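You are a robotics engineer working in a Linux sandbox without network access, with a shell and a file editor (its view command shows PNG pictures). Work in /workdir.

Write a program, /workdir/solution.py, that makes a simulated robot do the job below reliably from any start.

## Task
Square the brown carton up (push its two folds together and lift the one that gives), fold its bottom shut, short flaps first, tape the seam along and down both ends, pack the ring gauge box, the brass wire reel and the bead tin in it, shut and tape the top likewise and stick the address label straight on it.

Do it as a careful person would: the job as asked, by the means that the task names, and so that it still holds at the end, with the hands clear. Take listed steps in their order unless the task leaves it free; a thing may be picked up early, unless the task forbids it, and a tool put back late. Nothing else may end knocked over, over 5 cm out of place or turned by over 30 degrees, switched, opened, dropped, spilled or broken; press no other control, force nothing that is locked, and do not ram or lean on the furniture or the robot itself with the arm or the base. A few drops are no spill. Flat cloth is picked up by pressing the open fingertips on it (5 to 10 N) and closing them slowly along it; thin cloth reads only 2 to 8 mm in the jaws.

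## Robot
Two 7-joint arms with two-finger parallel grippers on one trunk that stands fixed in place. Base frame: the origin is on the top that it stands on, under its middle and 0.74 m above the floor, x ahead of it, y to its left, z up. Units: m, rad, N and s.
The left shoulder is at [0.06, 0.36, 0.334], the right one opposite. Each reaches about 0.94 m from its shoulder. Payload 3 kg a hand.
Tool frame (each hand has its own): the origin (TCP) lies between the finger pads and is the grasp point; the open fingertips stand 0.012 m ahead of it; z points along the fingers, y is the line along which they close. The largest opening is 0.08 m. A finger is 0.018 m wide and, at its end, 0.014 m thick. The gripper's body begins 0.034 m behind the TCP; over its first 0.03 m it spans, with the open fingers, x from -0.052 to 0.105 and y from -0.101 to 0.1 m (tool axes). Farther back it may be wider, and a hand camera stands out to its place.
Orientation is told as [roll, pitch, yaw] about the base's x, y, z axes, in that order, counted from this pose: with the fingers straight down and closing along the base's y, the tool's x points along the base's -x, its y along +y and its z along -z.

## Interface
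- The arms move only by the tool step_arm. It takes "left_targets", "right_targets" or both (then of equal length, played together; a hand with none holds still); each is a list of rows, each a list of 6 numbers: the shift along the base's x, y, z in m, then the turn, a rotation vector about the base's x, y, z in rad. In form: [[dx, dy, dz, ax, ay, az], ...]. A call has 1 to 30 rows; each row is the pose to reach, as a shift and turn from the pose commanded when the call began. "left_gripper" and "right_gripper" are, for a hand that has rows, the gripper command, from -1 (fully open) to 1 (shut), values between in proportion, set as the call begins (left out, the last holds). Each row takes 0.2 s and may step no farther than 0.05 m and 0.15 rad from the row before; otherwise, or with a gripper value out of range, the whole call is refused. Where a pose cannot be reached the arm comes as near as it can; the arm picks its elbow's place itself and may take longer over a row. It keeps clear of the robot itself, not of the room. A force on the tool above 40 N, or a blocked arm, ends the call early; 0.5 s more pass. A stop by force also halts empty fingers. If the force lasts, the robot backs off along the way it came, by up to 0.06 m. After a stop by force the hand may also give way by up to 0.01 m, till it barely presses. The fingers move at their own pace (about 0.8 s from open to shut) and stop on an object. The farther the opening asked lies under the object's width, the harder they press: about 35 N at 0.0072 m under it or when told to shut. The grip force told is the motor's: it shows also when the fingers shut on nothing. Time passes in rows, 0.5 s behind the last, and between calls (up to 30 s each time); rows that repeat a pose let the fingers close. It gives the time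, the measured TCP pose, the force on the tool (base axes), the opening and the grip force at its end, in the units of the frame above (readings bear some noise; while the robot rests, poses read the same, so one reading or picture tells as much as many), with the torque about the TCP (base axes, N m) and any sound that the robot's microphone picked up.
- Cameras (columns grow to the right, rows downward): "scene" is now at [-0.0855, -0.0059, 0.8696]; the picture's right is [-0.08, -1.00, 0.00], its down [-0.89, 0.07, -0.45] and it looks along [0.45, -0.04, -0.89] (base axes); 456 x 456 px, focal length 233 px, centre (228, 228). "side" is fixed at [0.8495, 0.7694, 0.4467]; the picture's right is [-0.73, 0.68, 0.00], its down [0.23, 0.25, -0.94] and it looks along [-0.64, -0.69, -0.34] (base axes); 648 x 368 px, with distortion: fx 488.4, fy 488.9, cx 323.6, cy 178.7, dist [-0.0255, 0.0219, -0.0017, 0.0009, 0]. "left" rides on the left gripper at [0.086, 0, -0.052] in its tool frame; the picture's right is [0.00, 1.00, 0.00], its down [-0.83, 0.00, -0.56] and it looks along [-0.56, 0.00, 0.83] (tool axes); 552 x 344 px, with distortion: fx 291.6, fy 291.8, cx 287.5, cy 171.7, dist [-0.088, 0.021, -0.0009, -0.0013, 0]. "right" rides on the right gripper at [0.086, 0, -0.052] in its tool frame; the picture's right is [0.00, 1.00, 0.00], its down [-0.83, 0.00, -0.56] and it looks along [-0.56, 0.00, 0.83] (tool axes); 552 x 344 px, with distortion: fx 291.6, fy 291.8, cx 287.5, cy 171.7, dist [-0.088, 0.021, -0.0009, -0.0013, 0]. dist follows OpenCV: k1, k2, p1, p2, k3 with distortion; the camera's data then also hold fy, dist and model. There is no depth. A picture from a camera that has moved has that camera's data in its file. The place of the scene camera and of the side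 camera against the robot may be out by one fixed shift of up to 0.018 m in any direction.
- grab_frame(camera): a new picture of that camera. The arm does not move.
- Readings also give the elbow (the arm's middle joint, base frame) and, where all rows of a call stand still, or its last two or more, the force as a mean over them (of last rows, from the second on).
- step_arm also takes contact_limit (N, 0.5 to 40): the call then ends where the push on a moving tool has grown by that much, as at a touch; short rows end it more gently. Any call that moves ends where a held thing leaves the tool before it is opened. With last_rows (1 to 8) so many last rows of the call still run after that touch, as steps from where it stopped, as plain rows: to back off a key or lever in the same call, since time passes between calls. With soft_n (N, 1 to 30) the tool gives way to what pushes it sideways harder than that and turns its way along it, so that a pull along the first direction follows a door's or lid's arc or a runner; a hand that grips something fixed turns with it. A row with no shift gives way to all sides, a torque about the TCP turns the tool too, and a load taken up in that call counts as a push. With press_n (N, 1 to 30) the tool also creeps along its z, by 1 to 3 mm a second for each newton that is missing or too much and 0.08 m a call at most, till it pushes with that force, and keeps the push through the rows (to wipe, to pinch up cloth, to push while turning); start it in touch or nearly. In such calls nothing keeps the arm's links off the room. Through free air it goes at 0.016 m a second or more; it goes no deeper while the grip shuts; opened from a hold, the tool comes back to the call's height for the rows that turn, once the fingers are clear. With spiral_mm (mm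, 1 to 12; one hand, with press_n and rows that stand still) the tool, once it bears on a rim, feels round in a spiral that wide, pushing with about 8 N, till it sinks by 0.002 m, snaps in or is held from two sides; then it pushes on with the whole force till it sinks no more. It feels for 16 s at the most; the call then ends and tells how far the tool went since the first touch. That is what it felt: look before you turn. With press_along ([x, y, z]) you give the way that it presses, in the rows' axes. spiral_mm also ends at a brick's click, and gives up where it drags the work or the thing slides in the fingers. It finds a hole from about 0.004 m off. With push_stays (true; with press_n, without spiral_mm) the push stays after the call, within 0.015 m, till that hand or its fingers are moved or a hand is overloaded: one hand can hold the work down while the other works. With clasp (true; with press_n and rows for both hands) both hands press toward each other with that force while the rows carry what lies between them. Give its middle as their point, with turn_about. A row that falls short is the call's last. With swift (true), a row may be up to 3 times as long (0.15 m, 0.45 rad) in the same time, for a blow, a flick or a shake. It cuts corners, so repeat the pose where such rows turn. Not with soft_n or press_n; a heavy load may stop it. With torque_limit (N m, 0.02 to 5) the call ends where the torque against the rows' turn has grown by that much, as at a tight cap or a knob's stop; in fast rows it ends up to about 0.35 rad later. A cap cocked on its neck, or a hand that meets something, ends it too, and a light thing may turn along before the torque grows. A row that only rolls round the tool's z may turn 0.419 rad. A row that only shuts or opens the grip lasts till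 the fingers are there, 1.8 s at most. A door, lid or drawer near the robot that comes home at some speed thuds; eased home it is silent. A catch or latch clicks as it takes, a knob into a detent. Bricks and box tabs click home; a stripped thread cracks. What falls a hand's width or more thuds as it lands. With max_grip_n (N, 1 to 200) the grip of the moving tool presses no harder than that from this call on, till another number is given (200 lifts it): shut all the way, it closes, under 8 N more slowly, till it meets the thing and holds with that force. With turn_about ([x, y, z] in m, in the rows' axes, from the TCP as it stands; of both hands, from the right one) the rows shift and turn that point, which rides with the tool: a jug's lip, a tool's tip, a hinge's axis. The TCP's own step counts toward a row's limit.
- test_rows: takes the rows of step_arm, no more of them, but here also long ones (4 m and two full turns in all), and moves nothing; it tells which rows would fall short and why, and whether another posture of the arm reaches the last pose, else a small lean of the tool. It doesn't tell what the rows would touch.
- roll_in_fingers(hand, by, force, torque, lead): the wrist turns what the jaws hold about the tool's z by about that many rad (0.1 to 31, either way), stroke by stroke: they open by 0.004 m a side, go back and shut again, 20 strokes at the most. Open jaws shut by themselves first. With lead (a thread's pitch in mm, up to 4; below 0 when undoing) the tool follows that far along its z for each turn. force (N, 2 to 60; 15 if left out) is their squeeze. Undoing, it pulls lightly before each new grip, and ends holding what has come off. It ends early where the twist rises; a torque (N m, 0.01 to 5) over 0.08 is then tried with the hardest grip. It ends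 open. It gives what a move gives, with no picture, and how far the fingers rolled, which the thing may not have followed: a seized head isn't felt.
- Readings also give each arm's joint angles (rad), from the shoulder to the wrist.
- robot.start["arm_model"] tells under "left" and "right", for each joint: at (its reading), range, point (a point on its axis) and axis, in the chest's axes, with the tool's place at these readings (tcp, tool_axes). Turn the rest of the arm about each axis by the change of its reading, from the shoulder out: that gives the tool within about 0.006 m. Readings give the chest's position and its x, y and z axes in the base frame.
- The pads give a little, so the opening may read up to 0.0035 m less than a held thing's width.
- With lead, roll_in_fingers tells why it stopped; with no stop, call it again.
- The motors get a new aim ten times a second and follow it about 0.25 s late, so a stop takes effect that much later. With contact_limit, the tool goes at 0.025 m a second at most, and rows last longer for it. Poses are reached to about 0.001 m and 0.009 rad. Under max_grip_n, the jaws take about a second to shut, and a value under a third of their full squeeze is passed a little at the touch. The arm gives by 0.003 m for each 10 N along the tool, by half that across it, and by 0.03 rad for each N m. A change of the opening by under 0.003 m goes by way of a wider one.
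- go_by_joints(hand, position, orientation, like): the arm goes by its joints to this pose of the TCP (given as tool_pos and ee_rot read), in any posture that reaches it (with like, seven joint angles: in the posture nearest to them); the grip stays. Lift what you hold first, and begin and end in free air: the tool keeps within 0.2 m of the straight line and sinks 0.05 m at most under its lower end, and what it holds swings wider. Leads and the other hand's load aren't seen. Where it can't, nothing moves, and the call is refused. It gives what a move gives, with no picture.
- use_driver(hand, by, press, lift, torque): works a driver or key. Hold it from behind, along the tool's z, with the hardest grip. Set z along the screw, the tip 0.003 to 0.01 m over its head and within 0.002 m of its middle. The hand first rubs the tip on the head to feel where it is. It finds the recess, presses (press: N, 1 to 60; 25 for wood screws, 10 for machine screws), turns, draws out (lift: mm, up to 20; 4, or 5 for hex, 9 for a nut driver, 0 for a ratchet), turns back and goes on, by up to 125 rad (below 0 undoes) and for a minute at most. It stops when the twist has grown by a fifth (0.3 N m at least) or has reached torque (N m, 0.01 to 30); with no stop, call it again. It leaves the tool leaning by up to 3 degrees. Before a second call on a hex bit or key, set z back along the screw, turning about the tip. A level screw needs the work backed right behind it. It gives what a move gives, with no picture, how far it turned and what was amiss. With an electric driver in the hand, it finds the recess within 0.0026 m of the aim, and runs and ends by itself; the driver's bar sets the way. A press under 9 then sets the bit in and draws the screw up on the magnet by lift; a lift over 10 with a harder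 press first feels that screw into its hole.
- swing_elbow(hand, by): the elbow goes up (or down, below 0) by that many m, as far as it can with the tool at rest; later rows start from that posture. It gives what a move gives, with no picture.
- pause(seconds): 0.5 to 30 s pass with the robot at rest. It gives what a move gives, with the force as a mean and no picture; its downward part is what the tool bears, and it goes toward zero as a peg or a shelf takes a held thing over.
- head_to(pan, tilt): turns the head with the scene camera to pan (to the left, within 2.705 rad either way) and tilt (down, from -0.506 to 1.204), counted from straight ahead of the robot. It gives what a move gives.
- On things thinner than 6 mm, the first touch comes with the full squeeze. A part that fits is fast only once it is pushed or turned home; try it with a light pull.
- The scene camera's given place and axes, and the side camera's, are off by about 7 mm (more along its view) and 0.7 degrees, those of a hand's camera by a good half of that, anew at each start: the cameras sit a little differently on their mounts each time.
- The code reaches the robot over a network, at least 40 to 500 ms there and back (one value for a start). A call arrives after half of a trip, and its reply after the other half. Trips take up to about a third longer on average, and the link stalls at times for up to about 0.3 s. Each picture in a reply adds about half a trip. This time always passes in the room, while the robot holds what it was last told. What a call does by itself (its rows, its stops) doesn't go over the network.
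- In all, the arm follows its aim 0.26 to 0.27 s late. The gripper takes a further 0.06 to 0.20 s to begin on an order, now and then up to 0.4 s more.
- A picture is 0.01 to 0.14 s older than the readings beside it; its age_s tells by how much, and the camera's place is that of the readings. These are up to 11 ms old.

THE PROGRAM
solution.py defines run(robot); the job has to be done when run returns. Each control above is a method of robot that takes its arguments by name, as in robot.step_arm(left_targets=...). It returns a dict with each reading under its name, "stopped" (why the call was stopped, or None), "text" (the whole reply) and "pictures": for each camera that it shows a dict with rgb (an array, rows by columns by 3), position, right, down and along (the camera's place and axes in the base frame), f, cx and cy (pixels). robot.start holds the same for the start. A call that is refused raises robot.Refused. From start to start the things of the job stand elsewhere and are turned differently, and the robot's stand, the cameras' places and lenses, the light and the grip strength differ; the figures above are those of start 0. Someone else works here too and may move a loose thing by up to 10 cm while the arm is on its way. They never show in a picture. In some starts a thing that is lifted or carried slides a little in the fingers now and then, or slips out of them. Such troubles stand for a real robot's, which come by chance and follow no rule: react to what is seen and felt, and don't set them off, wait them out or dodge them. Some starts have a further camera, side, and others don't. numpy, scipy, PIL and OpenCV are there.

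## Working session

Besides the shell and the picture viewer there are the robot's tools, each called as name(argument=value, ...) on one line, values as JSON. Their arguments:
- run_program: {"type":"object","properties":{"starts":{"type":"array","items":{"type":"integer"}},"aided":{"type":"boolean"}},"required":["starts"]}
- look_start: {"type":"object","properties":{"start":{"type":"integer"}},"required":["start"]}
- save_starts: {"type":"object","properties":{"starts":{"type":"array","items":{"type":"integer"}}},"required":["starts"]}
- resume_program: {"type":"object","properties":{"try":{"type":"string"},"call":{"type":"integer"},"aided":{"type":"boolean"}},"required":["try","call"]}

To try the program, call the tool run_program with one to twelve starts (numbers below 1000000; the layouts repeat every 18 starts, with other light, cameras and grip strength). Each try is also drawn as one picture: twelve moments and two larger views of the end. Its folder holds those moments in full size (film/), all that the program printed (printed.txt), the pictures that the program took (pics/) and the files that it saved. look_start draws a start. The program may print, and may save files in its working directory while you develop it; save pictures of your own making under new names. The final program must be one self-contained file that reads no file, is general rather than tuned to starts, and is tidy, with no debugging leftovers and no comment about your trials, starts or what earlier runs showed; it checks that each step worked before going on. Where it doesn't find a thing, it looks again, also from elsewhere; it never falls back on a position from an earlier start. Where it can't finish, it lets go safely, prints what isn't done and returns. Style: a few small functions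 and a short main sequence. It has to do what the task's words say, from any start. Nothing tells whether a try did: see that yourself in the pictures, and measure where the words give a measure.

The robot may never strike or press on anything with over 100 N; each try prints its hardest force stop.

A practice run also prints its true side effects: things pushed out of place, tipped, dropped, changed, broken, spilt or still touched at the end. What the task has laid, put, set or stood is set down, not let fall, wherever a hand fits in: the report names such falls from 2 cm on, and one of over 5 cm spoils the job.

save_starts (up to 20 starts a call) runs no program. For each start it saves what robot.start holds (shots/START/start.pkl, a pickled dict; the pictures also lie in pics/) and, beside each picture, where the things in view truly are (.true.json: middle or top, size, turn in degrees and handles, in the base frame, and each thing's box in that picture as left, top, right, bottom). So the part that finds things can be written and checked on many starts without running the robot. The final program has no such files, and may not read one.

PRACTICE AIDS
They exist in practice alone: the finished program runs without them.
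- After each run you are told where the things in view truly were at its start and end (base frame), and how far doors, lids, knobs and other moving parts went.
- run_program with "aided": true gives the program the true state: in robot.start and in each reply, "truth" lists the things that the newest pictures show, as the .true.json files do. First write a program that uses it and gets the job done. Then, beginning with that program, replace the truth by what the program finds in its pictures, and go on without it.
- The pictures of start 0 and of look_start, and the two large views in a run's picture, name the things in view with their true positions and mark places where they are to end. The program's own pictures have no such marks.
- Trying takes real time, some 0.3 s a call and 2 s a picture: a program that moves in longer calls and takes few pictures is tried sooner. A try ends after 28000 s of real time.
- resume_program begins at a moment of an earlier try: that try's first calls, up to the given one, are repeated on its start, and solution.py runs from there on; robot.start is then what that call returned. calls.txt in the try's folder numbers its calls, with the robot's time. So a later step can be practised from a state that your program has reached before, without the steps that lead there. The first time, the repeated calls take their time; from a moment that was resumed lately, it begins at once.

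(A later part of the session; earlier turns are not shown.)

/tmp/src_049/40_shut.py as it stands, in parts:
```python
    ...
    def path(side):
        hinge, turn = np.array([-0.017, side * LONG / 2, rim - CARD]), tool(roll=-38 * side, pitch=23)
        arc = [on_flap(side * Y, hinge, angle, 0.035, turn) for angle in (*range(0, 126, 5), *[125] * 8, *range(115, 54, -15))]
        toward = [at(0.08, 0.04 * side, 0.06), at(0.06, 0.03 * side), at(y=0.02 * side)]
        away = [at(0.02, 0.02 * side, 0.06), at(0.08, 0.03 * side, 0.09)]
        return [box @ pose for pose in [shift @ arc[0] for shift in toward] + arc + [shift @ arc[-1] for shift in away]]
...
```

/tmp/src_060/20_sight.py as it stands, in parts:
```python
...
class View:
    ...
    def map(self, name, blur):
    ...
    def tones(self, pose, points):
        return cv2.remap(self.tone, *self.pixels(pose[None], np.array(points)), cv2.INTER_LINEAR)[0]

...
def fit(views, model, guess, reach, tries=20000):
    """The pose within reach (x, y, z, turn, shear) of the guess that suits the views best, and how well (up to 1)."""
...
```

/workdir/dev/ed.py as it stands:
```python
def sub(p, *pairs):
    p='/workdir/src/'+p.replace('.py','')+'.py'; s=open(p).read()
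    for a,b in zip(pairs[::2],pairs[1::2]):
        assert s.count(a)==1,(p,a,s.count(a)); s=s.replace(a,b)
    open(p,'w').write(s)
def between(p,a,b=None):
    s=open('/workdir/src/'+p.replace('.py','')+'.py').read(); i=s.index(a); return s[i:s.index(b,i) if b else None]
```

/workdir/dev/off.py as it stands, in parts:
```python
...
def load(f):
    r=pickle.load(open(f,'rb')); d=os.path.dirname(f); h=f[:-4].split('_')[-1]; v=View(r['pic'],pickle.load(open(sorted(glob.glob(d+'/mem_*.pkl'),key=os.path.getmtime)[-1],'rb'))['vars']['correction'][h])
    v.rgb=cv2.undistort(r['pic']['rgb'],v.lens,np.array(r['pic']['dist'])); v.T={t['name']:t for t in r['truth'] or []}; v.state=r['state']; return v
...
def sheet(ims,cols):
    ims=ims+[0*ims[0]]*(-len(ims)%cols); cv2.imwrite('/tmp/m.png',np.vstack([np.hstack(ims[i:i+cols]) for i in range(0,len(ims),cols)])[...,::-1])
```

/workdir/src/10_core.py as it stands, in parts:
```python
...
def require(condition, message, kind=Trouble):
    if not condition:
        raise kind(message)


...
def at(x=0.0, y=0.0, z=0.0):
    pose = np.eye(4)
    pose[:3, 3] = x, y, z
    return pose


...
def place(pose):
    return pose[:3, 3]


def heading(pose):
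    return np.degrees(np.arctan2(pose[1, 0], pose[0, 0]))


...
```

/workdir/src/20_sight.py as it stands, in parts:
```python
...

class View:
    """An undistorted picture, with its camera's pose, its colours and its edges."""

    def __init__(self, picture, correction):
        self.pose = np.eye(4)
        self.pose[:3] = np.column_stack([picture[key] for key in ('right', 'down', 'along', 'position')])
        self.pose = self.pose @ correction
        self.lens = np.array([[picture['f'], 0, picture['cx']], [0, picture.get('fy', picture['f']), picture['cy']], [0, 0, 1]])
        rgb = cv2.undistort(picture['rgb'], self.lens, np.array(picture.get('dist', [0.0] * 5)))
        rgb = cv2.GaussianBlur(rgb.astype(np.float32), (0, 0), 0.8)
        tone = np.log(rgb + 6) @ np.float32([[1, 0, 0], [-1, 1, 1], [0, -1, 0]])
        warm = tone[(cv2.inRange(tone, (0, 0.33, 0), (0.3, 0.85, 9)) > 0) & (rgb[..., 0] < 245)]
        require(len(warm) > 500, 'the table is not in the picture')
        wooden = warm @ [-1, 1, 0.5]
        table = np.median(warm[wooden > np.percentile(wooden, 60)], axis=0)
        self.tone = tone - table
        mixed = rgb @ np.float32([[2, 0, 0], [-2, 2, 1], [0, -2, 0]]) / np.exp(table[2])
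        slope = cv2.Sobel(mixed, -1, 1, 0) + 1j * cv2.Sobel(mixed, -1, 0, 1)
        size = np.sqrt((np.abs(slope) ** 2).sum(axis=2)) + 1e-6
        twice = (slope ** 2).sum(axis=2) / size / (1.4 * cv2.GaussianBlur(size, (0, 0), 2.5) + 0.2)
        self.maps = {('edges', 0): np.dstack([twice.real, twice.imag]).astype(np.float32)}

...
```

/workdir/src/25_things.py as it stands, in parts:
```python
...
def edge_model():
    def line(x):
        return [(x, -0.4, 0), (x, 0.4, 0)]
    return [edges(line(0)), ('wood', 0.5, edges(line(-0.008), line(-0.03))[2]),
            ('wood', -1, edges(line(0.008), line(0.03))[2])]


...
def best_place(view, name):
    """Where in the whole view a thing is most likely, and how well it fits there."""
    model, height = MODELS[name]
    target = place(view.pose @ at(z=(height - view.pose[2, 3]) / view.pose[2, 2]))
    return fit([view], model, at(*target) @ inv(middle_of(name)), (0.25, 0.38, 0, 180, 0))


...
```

```bash
cd /workdir; ls runs/040_start23 runs/ | head -150
```

```text
runs/:
002_start0
003_start0
004_start0
005_start0
006_start0
007_start0
008_start7
009_start7
010_start7
011_start7
012_start7
013_start7
014_start7
015_start7
016_start7
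017_start7
018_start7
019_start7
020_start7
021_start7
022_start7
023_start7
024_start7
025_start7
026_start7
027_start13
027_start7
028_start13
028_start7
029_start7
030_start7
031_start7
032_start7
033_start7
034_start7
035_start7
036_start7
037_start7
038_start7
039_start7
040_start18
040_start19
040_start21
040_start22
040_start23
040_start24
040_start27
040_start29
040_start30
040_start31
040_start34
041_start36
041_start38
041_start42
041_start45
041_start47
041_start48
041_start49
041_start52
042_start54
042_start55
042_start56
042_start60
042_start63
042_start65
042_start66
042_start67
043_start52
043_start65
043_start66
044_start56
044_start60
044_start63
044_start65
044_start67
044_start70
044_start71
044_start73
045_start67
045_start71
045_start73
045_start74
045_start78
045_start79
045_start83
045_start85
046_start67
046_start71
046_start73
046_start74
046_start78
046_start79
046_start83
046_start85
047_start3
048_start56
048_start67
048_start79
048_start83
048_start85
048_start90
049_start100
049_start102
049_start103
049_start96
050_start13
050_start7
051_start7
052_start7
053_start7
054_start25
054_start31
055_start3
056_start119
056_start121
057_start121
058_start121
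059_start3
059_start4
060_start139
060_start3
060_start4
061_start14
061_start15
061_start3
061_start4
061_start8
062_start15
062_start3
062_start4
062_start8
063_start5

runs/040_start23:
calls.txt
film
film.png
log.txt
mem_collect.pkl
mem_end.pkl
p002_collect_left.pkl
p003_collect_right.pkl
p004_collect_scene.pkl
p006_collect_left.pkl
p007_collect_right.pkl
p009_collect_left.pkl
p010_collect_right.pkl
pics
printed.txt
```

```bash
cd /workdir; ls shots | head -80; ls shots/5 2>/dev/null; cat dev/aid.py; cat > /tmp/v5.py <<'E'
import sys; sys.path.insert(0,'/workdir/dev')
from off import *
d='/workdir/runs/040_start23'
ims=[]
for f in sorted(glob.glob(d+'/p*_collect_[lr]*.pkl')):
    r=pickle.load(open(f,'rb')); print(f, r['pic']['position'], r['pic']['along'])
    ims.append(r['pic']['rgb'])
sheet(ims,2)
E
python /tmp/v5.py
```

```text
0
1
10
11
12
13
14
15
16
17
2
3
4
5
6
7
8
9
pics
start.pkl
"""dev hook: logging, phases, truth"""
import numpy as np, pickle, json, traceback, cv2, os, time
np.set_printoptions(precision=4, suppress=True, linewidth=200)
class Spy:
    def __init__(s, robot, n0): s.r = robot; s.n = n0; s.start = robot.start; s.Refused = robot.Refused; s.truth = {}; s.tag = ''; s.last = robot.start; s.until = 0; s.trace = ()
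    def __getattr__(s, name):
        def f(**k):
            try:
                if s.n < s.until:
                    n, nm, r = s.tape.pop(0); assert nm == name and n == s.n, f'replay mismatch at {s.n}: {nm} vs {name}'
                    if isinstance(r, str): raise s.Refused(r)
                else: r = getattr(s.r, name)(**k)
            except Exception as e:
                pickle.dump((s.n, name, str(e)), open('tape.pkl', 'ab')); open('log.txt', 'a').write(f'REFUSED {name} {e}\n'); raise
            pickle.dump((s.n, name, r), open('tape.pkl', 'ab'))
            s.n += 1
            if name == 'grab_frame':
                c = k['camera']; s.truth.update({t['name']: t for t in r.get('truth', [])})
                pickle.dump({'pic': r['pictures'][c], 'truth': r.get('truth'), 'state': {a: b for a, b in s.last.items() if a not in ('pictures', 'truth', 'arm_model')}}, open(f'p{s.n:03d}_{s.tag}_{c}.pkl', 'wb'))
                open('log.txt', 'a').write(f'[{s.n}] pic {c}\n')
            elif 'left_tool_pos' in r:
                s.last = r
                hs = [h for h in ('left', 'right') if h + '_targets' in k or k.get('hand') == h] or ['left', 'right']
                ex = ' '.join(l.replace('hand out of reach, approached as far as the arm can','OOR')[:200] for l in r['text'].split('\n') if not l.startswith(('hardest press', 'left_', 'right_', 'time', 'chest', 'head pan', 'left joints allow', 'right joints allow', 'stops so far', 'stopped', 'truth')))
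                why = (r['stopped'] or '').split(';')[0].replace('the force on the tool ', '').replace(' (the readings are from after the stop)', '')[:90]
                for h in hs:
                    g = lambda key, n: np.round(r[h + key], n).tolist()
                    open('log.txt', 'a').write(f"[{s.n}] {name[:2]}{len(k.get(h+'_targets',[]))} {h[0].upper()} p={g('_tool_pos',4)} F={g('_contact_force',1)} T={g('_torque',1)} o={r[h+'_opening']} q={g('_joint angles',1)} {why} {ex}\n".replace(', ', ' '))
                if s.trace and any(fr.name in s.trace for fr in traceback.extract_stack()):
                    s.truth = {}; s.grab_frame(camera='scene'); open('log.txt', 'a').write(f'      {brief(s.truth)}\n')
            return r
        return f
def truth(rig, cams=('scene', 'left', 'right')):
    rig.robot.truth = {}
    for c in cams:
        if c in ('left', 'right', 'scene') or rig.has_side: rig.robot.grab_frame(camera=c)
    return rig.robot.truth
def brief(T):
    s = ' '.join(f"{n[13:].replace(' flap','').replace('bottom','b').replace('top','t').replace(' wall','W').replace(' ','')}={t['now']:.0f}" for n, t in sorted(T.items()) if 'now' in t)
    c = T.get('brown carton'); i = T.get('brown carton inside')
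    s += ''.join(f" {n.split()[-1]}{T[n]['centre']}/{T[n]['yaw']:.0f}/{T[n]['tilt']}".replace(', ', ',') for n in ('ring gauge box', 'bead tin', 'brass wire reel', 'address label') if n in T and T[n]['centre'][1] > -0.03)
    s += ''.join(f" tin/{T[n]['yaw']:.0f}" for n in ('bead tin',) if n in T)
    return f"{s} {c and (c['centre'], c['yaw'], c['tilt'])} {i and (i['top'], i['yaw'])}"
def peek(rig, tag='', cams=('scene', 'side')):
    T = truth(rig, cams); m = f'   [{rig.robot.n}] {tag} {brief(T)}'; print(m); open('log.txt', 'a').write(m + '\n'); return T
def keep(rig): return {k: [tuple(x) for x in v] if k == 'stages' else v for k, v in rig.__dict__.items() if k not in ('robot', 'state', 'views')}
def load_tape(path):
    f = open(path, 'rb'); out = []
    while True:
        try: out.append(pickle.load(f))
        except EOFError: return out
def wrap(G, first=None, last=None, mem=None, fake=(), until=0):
    def note(m, show=True):
        open('log.txt', 'a').write(m + '\n')
        if show: print(m)
    G['print'] = lambda *a: note(f'!! [{spies[0].n}] ' + ' '.join(map(str, a))[:170]); spies = []
    fit0 = G['fit']
    def fit(views, model, guess, reach, *a):
        P, sc = fit0(views, model, guess, reach, *a); import sys; fr = sys._getframe(1); fr.f_code.co_name[0] == '<' and 'stage' in fr.f_locals and note(f"   stage {tuple(fr.f_locals['stage'])[1:]}", False)
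        note(f"   fit {fr.f_code.co_name} {fr.f_locals.get('name', '')} {P[:3, 3].round(4).tolist()} yaw {G['heading'](P @ G['rz'](90)) - 90:.1f} shear {np.degrees(P[:3, 0] @ P[:3, 1]):.1f} score {sc:.2f}", False)
        return P, sc
    G['fit'] = fit
    def after(name, cams):
        f = G[name]
        def g(rig, *a, **k):
            note(f'-- {name}', False); r = f(rig, *a, **k)
            if cams and rig.aided:
                T = truth(rig, cams); note(f'   [{rig.robot.n}] {name} {brief(T)}', False)
            return r
        g.__name__ = name; G[name] = g
    for n in ('slide', 'give_way', 'look_at_carton', 'fold_long_flaps', 'take_gun', 'tape_seam', 'stow', 'take_label'):
        if n in G: after(n, ('scene',))
    for n in ('pick', 'return_gun', 'push_open', 'fold_short_flaps', 'hold_back_flap', 'let_go'):
        if n in G: after(n, ())
    def run(robot):
        m = pickle.load(open(mem, 'rb')) if mem else {'n': 0, 'vars': {}}
        spy = Spy(robot, m['n']); spies[:] = [spy]; rig = G['Rig'](spy); rig.has_side = 'side' in robot.start.get('pictures', {}); rig.__dict__.update(m['vars']); rig.aided = 'truth' in robot.start; spy.trace = [x[4:] for x in fake]
        if until:
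            spy.until = until; spy.tape = [t for t in load_tape(os.path.dirname(mem) + '/tape.pkl') if t[0] >= m['n']]; rig.state = spy.last = m['state']
        if 'stages' in m['vars']: rig.stages = [G['Standing' if len(x) > 2 else 'Lying'](*x) for x in rig.stages]
        rig.has_side = m['vars'].get('has_side', rig.has_side)
        steps = G['STEPS']; names = [f.__name__.split('_')[0] + ('2' if f in steps[:i] else '') for i, f in enumerate(steps)]
        try:
            for f, nm in list(zip(steps, names))[names.index(first) if first else 0: names.index(last) + 1 if last else None]:
                pickle.dump({'n': spy.n, 'state': rig.state, 'vars': keep(rig)}, open(f'mem_{nm}.pkl', 'wb'))
                spy.tag = nm; print(f'{nm}@{spy.n}', end=' '); open('log.txt', 'a').write(f'== {nm}\n'); ok = G['attempt'](rig, f); G['require'](ok, 'gave up')
            pickle.dump({'n': spy.n, 'state': rig.state, 'vars': keep(rig)}, open('mem_end.pkl', 'wb')); print('== end at call', spy.n)
        except Exception as e:
            print(f'FAILED at call {spy.n}:', repr(e)[:300], ' <- '.join(f'{f.name}:{f.lineno}' for f in traceback.extract_tb(e.__traceback__)[::-1][:5]))
        if last != 'collect': peek(rig, 'final')
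    return run
/workdir/runs/040_start23/p002_collect_left.pkl [0.3497 0.27   0.4833] [-0.2587  0.002  -0.9659]
/workdir/runs/040_start23/p003_collect_right.pkl [ 0.3497 -0.2704  0.4853] [-0.2584 -0.0003 -0.9661]
/workdir/runs/040_start23/p006_collect_left.pkl [0.3239 0.1508 0.3899] [-0.4991 -0.0023 -0.8665]
/workdir/runs/040_start23/p007_collect_right.pkl [ 0.349  -0.2489  0.5015] [-0.0006 -0.0028 -1.    ]
/workdir/runs/040_start23/p009_collect_left.pkl [0.2327 0.7619 0.4522] [-0.4221 -0.3855 -0.8205]
/workdir/runs/040_start23/p010_collect_right.pkl [ 0.3693 -0.0196  0.3954] [-0.1742  0.0011 -0.9848]
```

View /tmp/m.png

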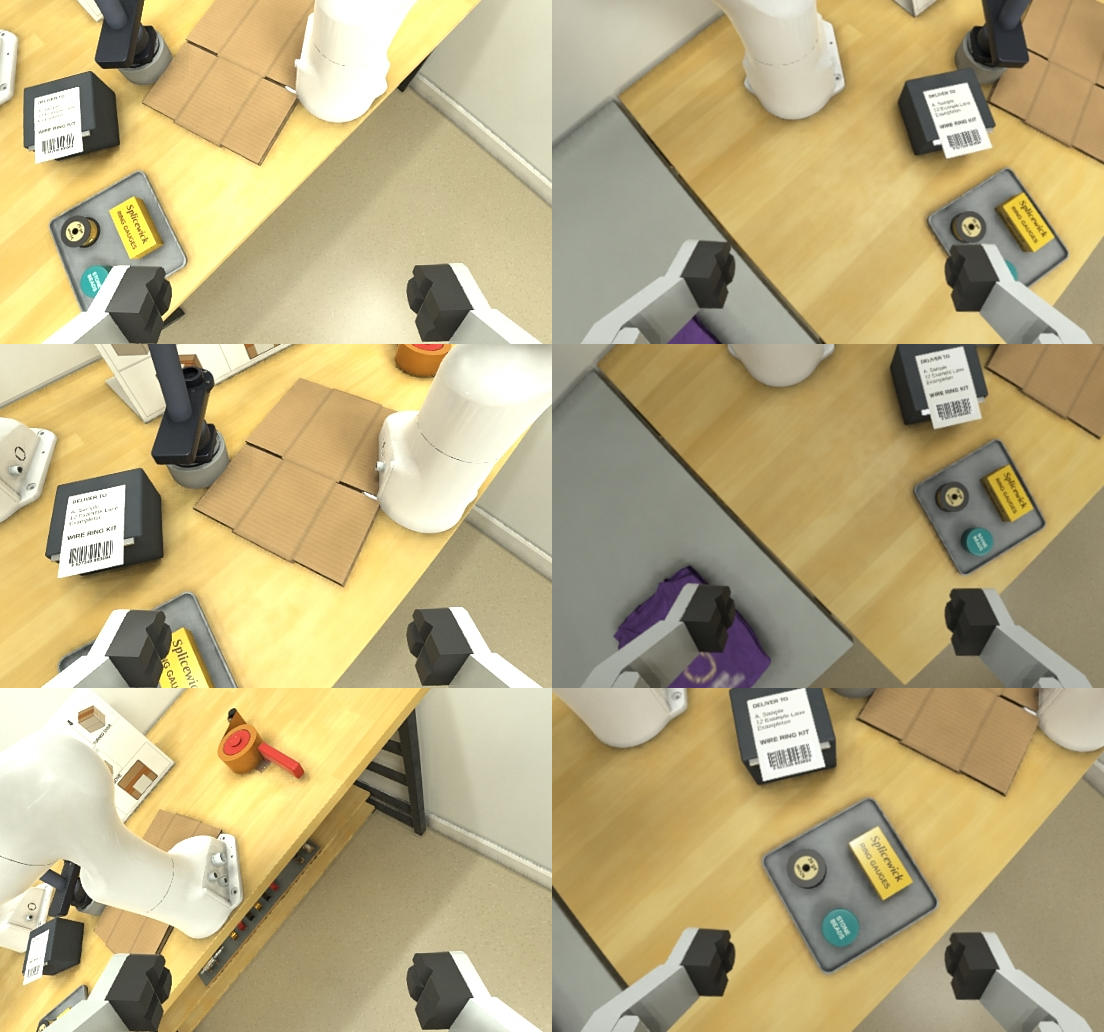

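```bash
cd /workdir; cat > /tmp/v5.py <<'E'
import sys; sys.path.insert(0,'/workdir/dev')
from off import *
d='/workdir/runs/040_start23'
ims=[]
for n in ('p002_collect_left','p006_collect_left','p003_collect_right'):
    v=load(f'{d}/{n}.pkl')
    m=np.dstack([v.map('card',0),v.map('wood',0),v.map('white',0)])
    ims+= [v.rgb,(m*255).astype(np.uint8)]
    for p in ((250,80),(20,180),(230,170),(400,200),(420,20)):
        print(n,p,v.rgb[p[1],p[0]],v.tone[p[1],p[0]])
sheet(ims,2)
E
python /tmp/v5.py
```

```text
Traceback (most recent call last):
  File "/tmp/v5.py", line 6, in <module>
    v=load(f'{d}/{n}.pkl')
  File "/workdir/dev/off.py", line 9, in load
    r=pickle.load(open(f,'rb')); d=os.path.dirname(f); h=f[:-4].split('_')[-1]; v=View(r['pic'],pickle.load(open(sorted(glob.glob(d+'/mem_*.pkl'),key=os.path.getmtime)[-1],'rb'))['vars']['correction'][h])
                                                                                                ~~~~~~~~~~~~~~~~~~~~~~~~~~~~~~~~~~~~~~~~~~~~~~~~~~~~~~~~~~~~~~~~~~~~~~~~~~~~~~~~~~~~~~~~~~^^^^^^^^^^^^^^
KeyError: 'correction'
```

View /tmp/m.png

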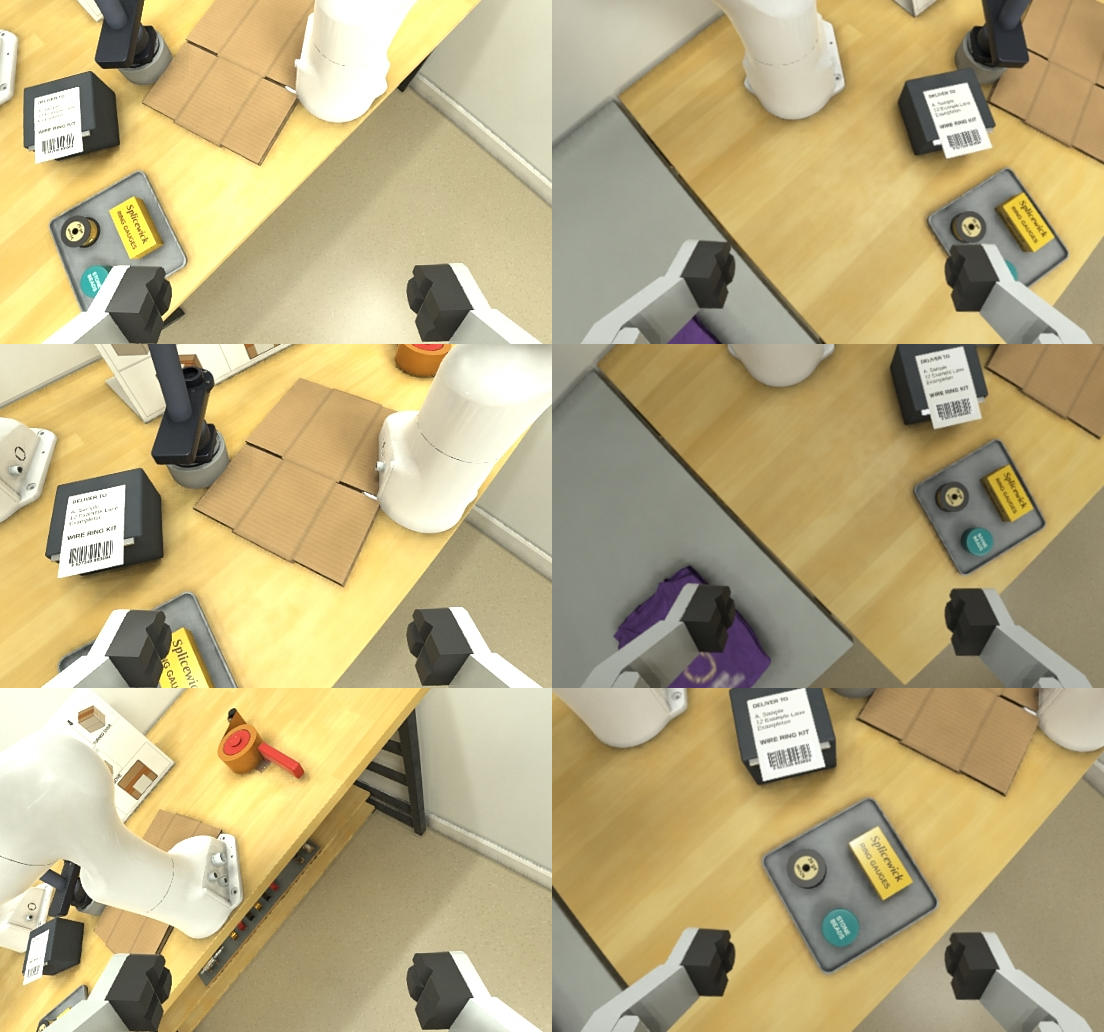

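```bash
cd /workdir; sed -i "s/\['vars'\]\['correction'\]\[h\]/['vars'].get('correction',{h:np.eye(4)})[h]/" dev/off.py; python /tmp/v5.py
```

```text
p002_collect_left (250, 80) [241 200 134] [ 0.0297 -0.0873  0.0172]
p002_collect_left (20, 180) [255 222 128] [-0.022   0.0528  0.1338]
p002_collect_left (230, 170) [253 253 166] [-0.1573 -0.0675  0.2678]
p002_collect_left (400, 200) [204 191 149] [-0.0926 -0.2389 -0.013 ]
p002_collect_left (420, 20) [255 255 158] [-0.1569 -0.0099  0.2704]
p006_collect_left (250, 80) [255 222 119] [-0.0231  0.0656  0.102 ]
p006_collect_left (20, 180) [230 194 112] [ 0.0063 -0.0028 -0.0265]
p006_collect_left (230, 170) [212 175 115] [ 0.0291 -0.1301 -0.13  ]
p006_collect_left (400, 200) [253 217 126] [-0.0074 -0.0095  0.0823]
p006_collect_left (420, 20) [169 105  34] [ 0.2954  0.4896 -0.6168]
p003_collect_right (250, 80) [216 210 188] [-0.1055 -0.3712  0.083 ]
p003_collect_right (20, 180) [151 154 142] [-0.156  -0.3982 -0.2095]
p003_collect_right (230, 170) [218 191 119] [-0.0082 -0.0236 -0.0015]
p003_collect_right (400, 200) [151 127  81] [ 0.0214 -0.0682 -0.3825]
p003_collect_right (420, 20) [190 156  86] [ 0.0548  0.0898 -0.2048]
```

View /tmp/m.png

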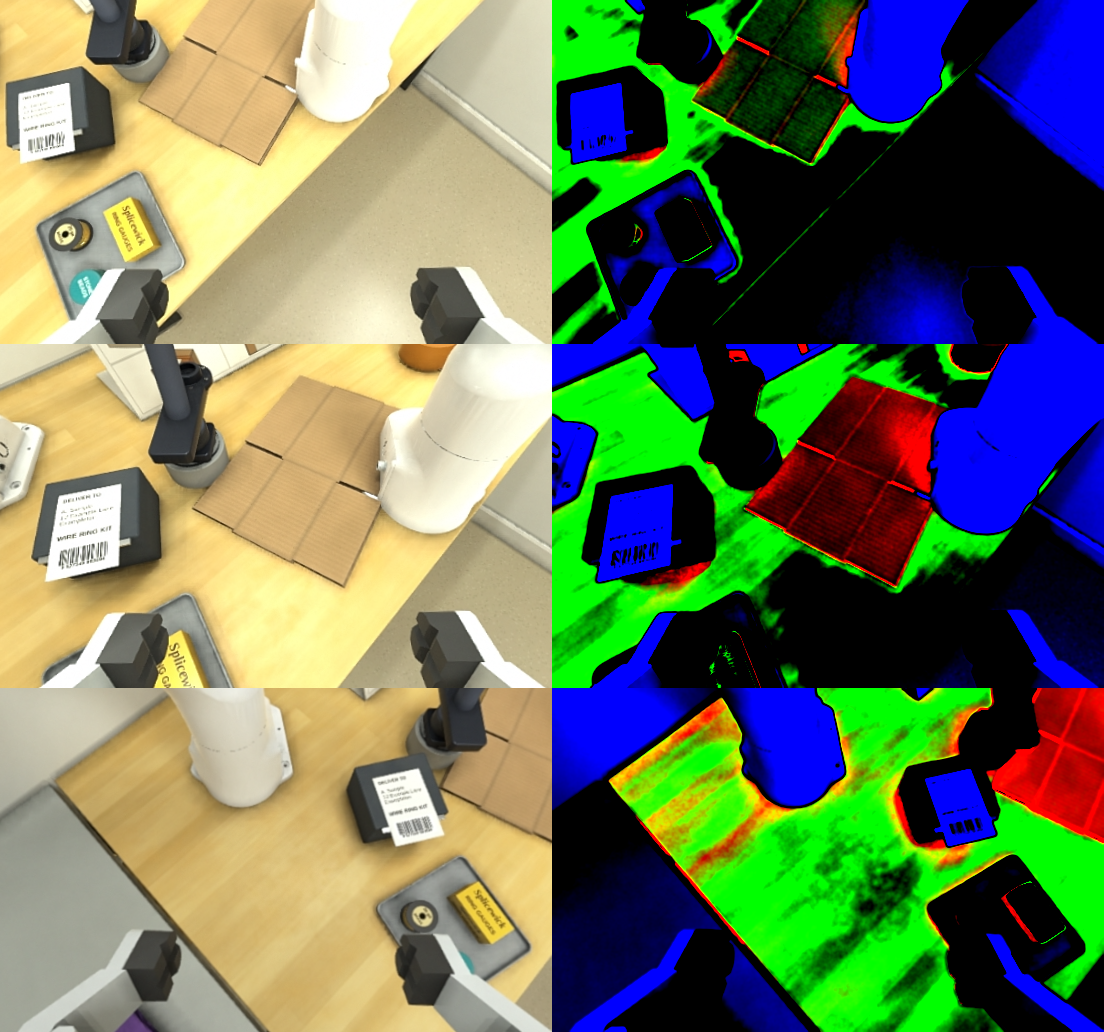

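```bash
cd /workdir/dev; cp -r ../src /tmp/src_063; python - <<'E'
from ed import *
sub('20_sight','''        warm = tone[(cv2.inRange(tone, (0, 0.33, 0), (0.3, 0.85, 9)) > 0) & (rgb[..., 0] < 245)]
        require(len(warm) > 500, 'the table is not in the picture')
        wooden = warm @ [-1, 1, 0.5]
        table = np.median(warm[wooden > np.percentile(wooden, 60)], axis=0)
''','''        clipped = rgb[..., 0] > 245
        table = table_tone(tone[~clipped])
        tone[clipped & (tone[..., 1] > table[1] - 0.12) & (tone[..., 0] < table[0]), 0] = table[0]
        table = table_tone(tone.reshape(-1, 3))
''','''class View:''','''def table_tone(tones):
    """The table's tone: that of the brighter and yellower of the warm ones."""
    warm = tones[((tones > (0, 0.33, 0)) & (tones < (0.3, 0.85, 9))).all(axis=1)]
    require(len(warm) > 500, 'the table is not in the picture')
    wooden = warm @ [-1, 1, 0.5]
    return np.median(warm[wooden > np.percentile(wooden, 60)], axis=0)


class View:''')
E
cat > /tmp/v6.py <<'E'
import sys; sys.path.insert(0,'/workdir/dev')
from off import *
O={}; exec(compile(''.join(open(f).read() for f in sorted(glob.glob('/tmp/src_063/*.py'))),'src','exec'),O)
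fs=sorted(glob.glob('/workdir/runs/0[4-6]*/p*_*_[lr]*.pkl')); print(len(fs))
out=[]
for f in fs:
    p=pickle.load(open(f,'rb'))['pic']; rgb=p['rgb'].astype(float)
    c=((rgb[...,0]>245)&(rgb[...,2]<190)).mean()
    out.append((c,f))
out.sort(reverse=True); print(np.percentile([c for c,f in out],[50,80,90,95,99]))
for c,f in out[:40]: print(round(c,2),f[14:])
pickle.dump(out,open('/tmp/clip.pkl','wb'))
E
python /tmp/v6.py
```

```text
2231
[0.     0.     0.0011 0.0064 0.0953]
0.3 046_start74/p177_pack_right.pkl
0.25 045_start73/p002_survey_left.pkl
0.25 046_start73/p002_survey_left.pkl
0.24 044_start73/p002_survey_left.pkl
0.23 046_start73/p073_shut_bottom_left.pkl
0.22 040_start23/p002_collect_left.pkl
0.21 046_start74/p005_survey_right.pkl
0.21 045_start74/p005_survey_right.pkl
0.21 045_start73/p004_survey_left.pkl
0.21 046_start73/p004_survey_left.pkl
0.21 044_start73/p004_survey_left.pkl
0.19 040_start23/p006_collect_left.pkl
0.16 045_start73/p007_square_up_left.pkl
0.16 046_start73/p007_square_up_left.pkl
0.16 044_start73/p007_square_up_left.pkl
0.15 040_start23/p009_collect_left.pkl
0.14 048_start79/p290_shut_top_right.pkl
0.14 046_start74/p194_pack_right.pkl
0.14 046_start74/p156_pack_right.pkl
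0.13 046_start74/p003_survey_right.pkl
0.13 045_start74/p003_survey_right.pkl
0.12 046_start74/p175_pack_right.pkl
0.1 046_start74/p115_shut_bottom_right.pkl
0.09 046_start74/p220_shut_top_right.pkl
0.09 041_start47/p003_survey_right.pkl
0.08 046_start74/p152_pack_right.pkl
0.07 046_start73/p246_shut_top_left.pkl
0.07 046_start73/p067_shut_bottom_left.pkl
0.06 046_start73/p248_shut_top_left.pkl
0.06 044_start73/p071_shut_bottom_left.pkl
0.06 048_start79/p117_shut_bottom_right.pkl
0.05 044_start73/p082_shut_bottom_left.pkl
0.05 046_start73/p303_stick_label_left.pkl
0.05 040_start31/p003_collect_right.pkl
0.05 054_start31/p003_survey_right.pkl
0.05 046_start74/p290_stick_label_right.pkl
0.05 041_start36/p004_survey_left.pkl
0.05 046_start74/p213_shut_top_right.pkl
0.04 043_start66/p002_survey_left.pkl
0.04 042_start66/p002_survey_left.pkl
```

```bash
cd /workdir; cat > /tmp/v7.py <<'E'
import sys; sys.path.insert(0,'/workdir/dev')
from off import *
O={}; exec(compile(''.join(open(f).read() for f in sorted(glob.glob('/tmp/src_063/*.py'))),'src','exec'),O)
out=pickle.load(open('/tmp/clip.pkl','rb'))
ims=[]
for n in ('046_start74/p177_pack_right','046_start73/p002_survey_left','046_start73/p073_shut_bottom_left','040_start23/p002_collect_left','046_start74/p005_survey_right','048_start79/p290_shut_top_right'):
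    f=f'/workdir/runs/{n}.pkl'; v=load(f); o=O['View'](pickle.load(open(f,'rb'))['pic'],np.eye(4))
    ims+=[v.rgb]+[(np.dstack([w.map('card',0),w.map('wood',0),w.map('white',0)])*255).astype(np.uint8) for w in (o,v)]
sheet([cv2.resize(i,None,fx=.66,fy=.66) for i in ims],3)
d=[]
for c,f in out[::12]:
    p=pickle.load(open(f,'rb'))['pic']
    try: d.append(np.median((View(p,np.eye(4)).tone-O['View'](p,np.eye(4)).tone).reshape(-1,3),axis=0))
    except Exception as e: print(f,e)
print(np.percentile(np.abs(d),[50,90,97,100],axis=0))
E
python /tmp/v7.py
```

```text
[[0.     0.     0.    ]
 [0.     0.0001 0.0004]
 [0.     0.0019 0.0114]
 [0.     0.0218 0.0713]]
```

View /tmp/m.png

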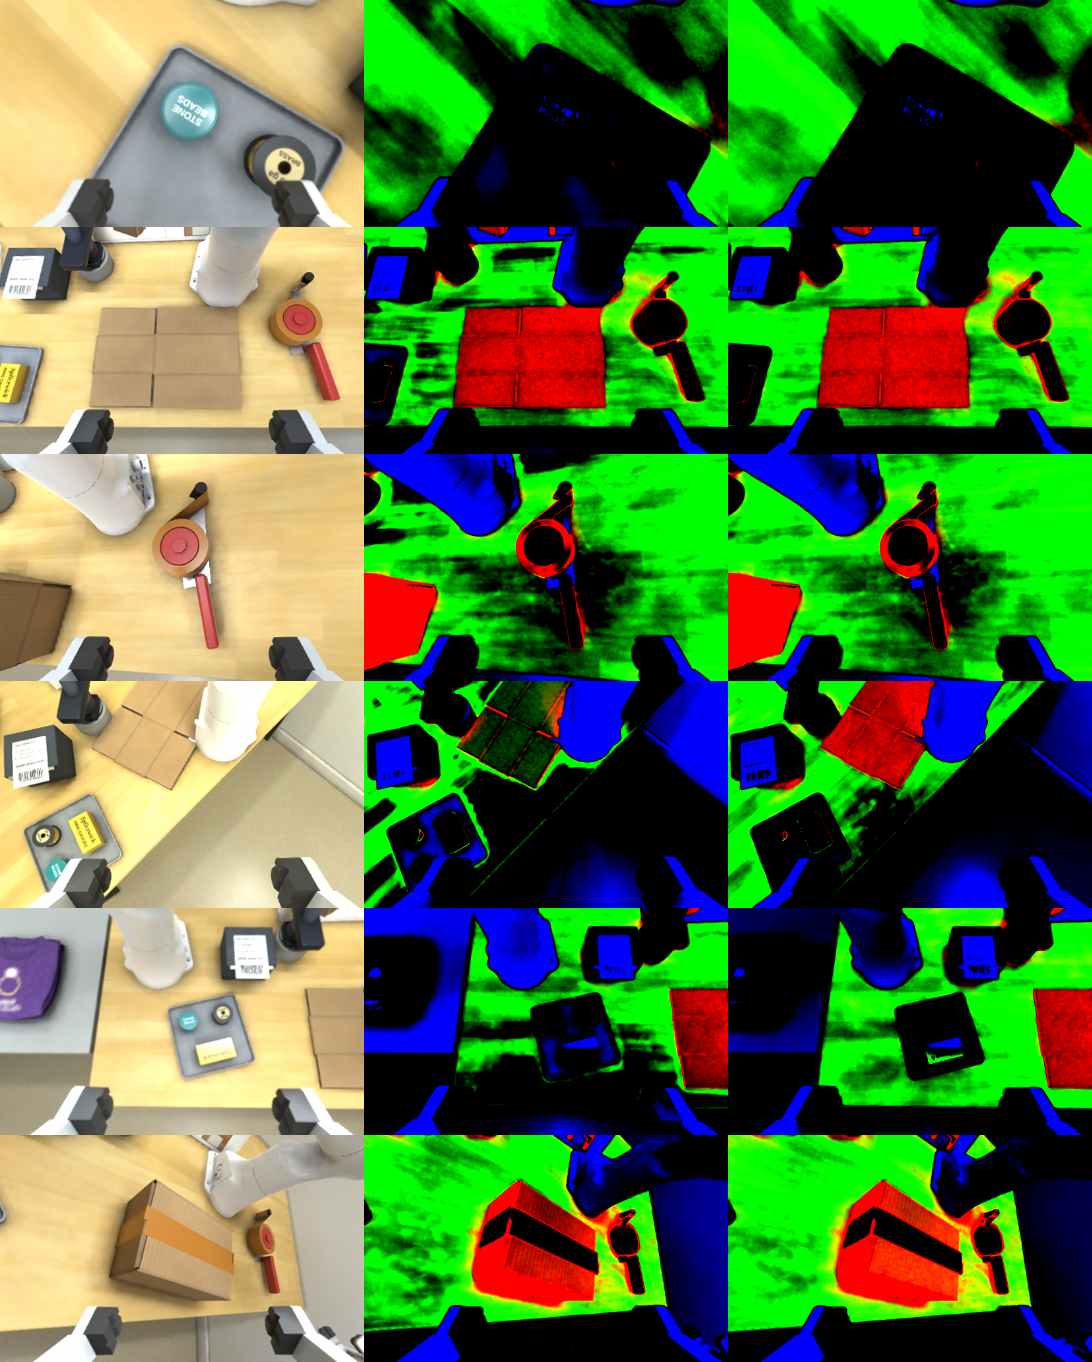

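```bash
cd /workdir/dev; python - <<'E'
from ed import *
sub('20_sight','''        tone[clipped & (tone[..., 1] > table[1] - 0.12) & (tone[..., 0] < table[0]), 0] = table[0]
''','''        glare = clipped & (tone[..., 1] > table[1] - 0.12)
        tone[glare, :2] = np.maximum(tone[glare, :2], table[:2])
''')
E
cat > /tmp/v8.py <<'E'
import sys; sys.path.insert(0,'/workdir/dev')
from off import *
for d in sorted(glob.glob('/workdir/runs/040_*')+glob.glob('/workdir/runs/04[125]_*')):
    fs=[f for f in sorted(glob.glob(d+'/p00[2-5]_*_[lr]*.pkl'))]
    L=[f for f in fs if 'left' in f][-1 if '040_' not in d else 0]; R=[f for f in fs if 'right' in f][-1 if '040_' not in d else 0]
    vs=[load(L),load(R)]; k=int(d.split('start')[1])%18
    e0,s0=fit(vs, edge_model(), at(0.38), (0.2, 0, 0, 50, 0), 3000)
    e,s=fit(vs[:1], edge_model(), at(0.38), (0.2, 0.35, 0, 50, 0), 3000)
    n=lambda e: round(float(e[:3,0]@e[:3,3]),3)
    p,sc=max((best_place(v,'flat carton') for v in vs),key=lambda f:f[1])
    print(d[14:],k,'both',n(e0),round(heading(e0),1),round(s0,2),'| left',n(e),round(heading(e),1),round(s,2),place(e)[:2],'| flat',place(p)[:2],round(heading(p)),round(sc,2))
E
python /tmp/v8.py
```

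```text
040_start18 0 both 0.422 0.4 0.42 | left 0.422 0.3 0.66 [0.4202 0.2744] | flat [0.2523 0.1378] 0 0.64
040_start19 1 both 0.424 0.7 0.39 | left 0.421 0.1 0.68 [0.42   0.2847] | flat [0.2534 0.132 ] 0 0.64
040_start21 3 both 0.445 -6.4 0.14 | left 0.212 0.4 0.23 [0.212  0.0412] | flat [ 0.0979 -0.1883] -179 0.53
040_start22 4 both 0.37 9.9 0.18 | left 0.475 -1.9 0.14 [0.4797 0.1213] | flat [ 0.0889 -0.1766] 168 0.48
040_start23 5 both 0.378 43.1 0.16 | left 0.378 45.4 0.88 [0.185  0.3484] | flat [0.0582 0.1574] 62 0.44
040_start24 6 both 0.417 0.1 0.45 | left 0.417 0.2 0.57 [0.4168 0.2263] | flat [0.2811 0.1718] 4 0.61
040_start27 9 both 0.424 0.1 0.4 | left 0.424 -0.0 0.53 [0.424  0.2513] | flat [0.2983 0.1562] 13 0.6
040_start29 11 both 0.372 -1.3 0.37 | left 0.377 -0.2 0.96 [0.3773 0.2695] | flat [0.1609 0.1601] -31 0.63
040_start30 12 both 0.37 0.3 0.54 | left 0.37 0.2 0.66 [0.3695 0.2263] | flat [0.1609 0.1057] -34 0.64
040_start31 13 both 0.324 0.0 0.65 | left 0.323 -0.2 0.97 [0.3238 0.3046] | flat [0.154  0.1434] 7 0.57
040_start34 16 both 0.371 -0.1 0.53 | left 0.372 0.3 0.75 [0.3707 0.2883] | flat [0.2046 0.1344] 0 0.64
041_start36 0 both 0.423 -0.1 0.47 | left 0.424 0.1 0.65 [0.4238 0.2708] | flat [0.2553 0.1369] 0 0.64
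041_start38 2 both 0.424 -0.2 0.53 | left 0.425 -0.1 0.69 [0.425  0.2519] | flat [0.2571 0.1383] 0 0.64
041_start42 6 both 0.425 -0.1 0.44 | left 0.426 0.0 0.6 [0.4255 0.2396] | flat [0.2897 0.1705] 4 0.63
041_start45 9 both 0.423 0.1 0.39 | left 0.423 -0.0 0.53 [0.4226 0.2651] | flat [0.2973 0.1531] 13 0.6
041_start47 11 both 0.373 -0.1 0.58 | left 0.374 -0.0 0.74 [0.3737 0.2653] | flat [0.1583 0.1584] -31 0.66
041_start48 12 both 0.374 -0.0 0.58 | left 0.374 0.0 0.65 [0.374 0.247] | flat [0.1629 0.1049] -34 0.62
041_start49 13 both 0.324 -0.1 0.67 | left 0.325 0.1 0.96 [0.3243 0.3003] | flat [0.1556 0.1479] 6 0.56
041_start52 16 both 0.373 0.2 0.5 | left 0.372 0.1 0.71 [0.3719 0.2922] | flat [0.2039 0.1379] 0 0.6
042_start54 0 both 0.423 0.1 0.5 | left 0.422 0.1 0.69 [0.4219 0.2857] | flat [0.252  0.1332] 0 0.6
042_start55 1 both 0.421 0.0 0.44 | left 0.421 -0.0 0.61 [0.4213 0.2794] | flat [0.2521 0.1361] 0 0.6
042_start56 2 both 0.423 -0.1 0.52 | left 0.423 -0.0 0.71 [0.423  0.2577] | flat [0.2544 0.1376] 0 0.66
042_start60 6 both 0.422 -0.2 0.47 | left 0.423 -0.1 0.57 [0.423  0.2208] | flat [0.2861 0.1762] 4 0.57
042_start63 9 both 0.424 -0.1 0.36 | left 0.425 0.1 0.5 [0.4246 0.2614] | flat [0.3001 0.1586] 13 0.6
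042_start65 11 both 0.374 0.1 0.59 | left 0.373 0.0 0.78 [0.3732 0.2906] | flat [0.1583 0.1574] -31 0.63
042_start66 12 both 0.373 0.0 0.58 | left 0.373 0.0 0.63 [0.3733 0.2103] | flat [0.1617 0.101 ] -34 0.6
042_start67 13 both 0.327 -0.1 0.67 | left 0.328 -0.0 0.95 [0.3279 0.303 ] | flat [0.1589 0.1421] 6 0.58Traceback (most recent call last):
  File "/tmp/v8.py", line 6, in <module>
    vs=[load(L),load(R)]; k=int(d.split('start')[1])%18
        ~~~~^^^
  File "/workdir/dev/off.py", line 9, in load
    r=pickle.load(open(f,'rb')); d=os.path.dirname(f); h=f[:-4].split('_')[-1]; v=View(r['pic'],pickle.load(open(sorted(glob.glob(d+'/mem_*.pkl'),key=os.path.getmtime)[-1],'rb'))['vars'].get('correction',{h:np.eye(4)})[h])
                                                                                                ~~~~~~~~~~~^^^^^^^^^^^^^^^^^^^^^^^^^^^^^^^^^^^^^^^^^^^^^^^^^^^^^^^^^^^^^^^^^^^^^^^
EOFError: Ran out of input
```

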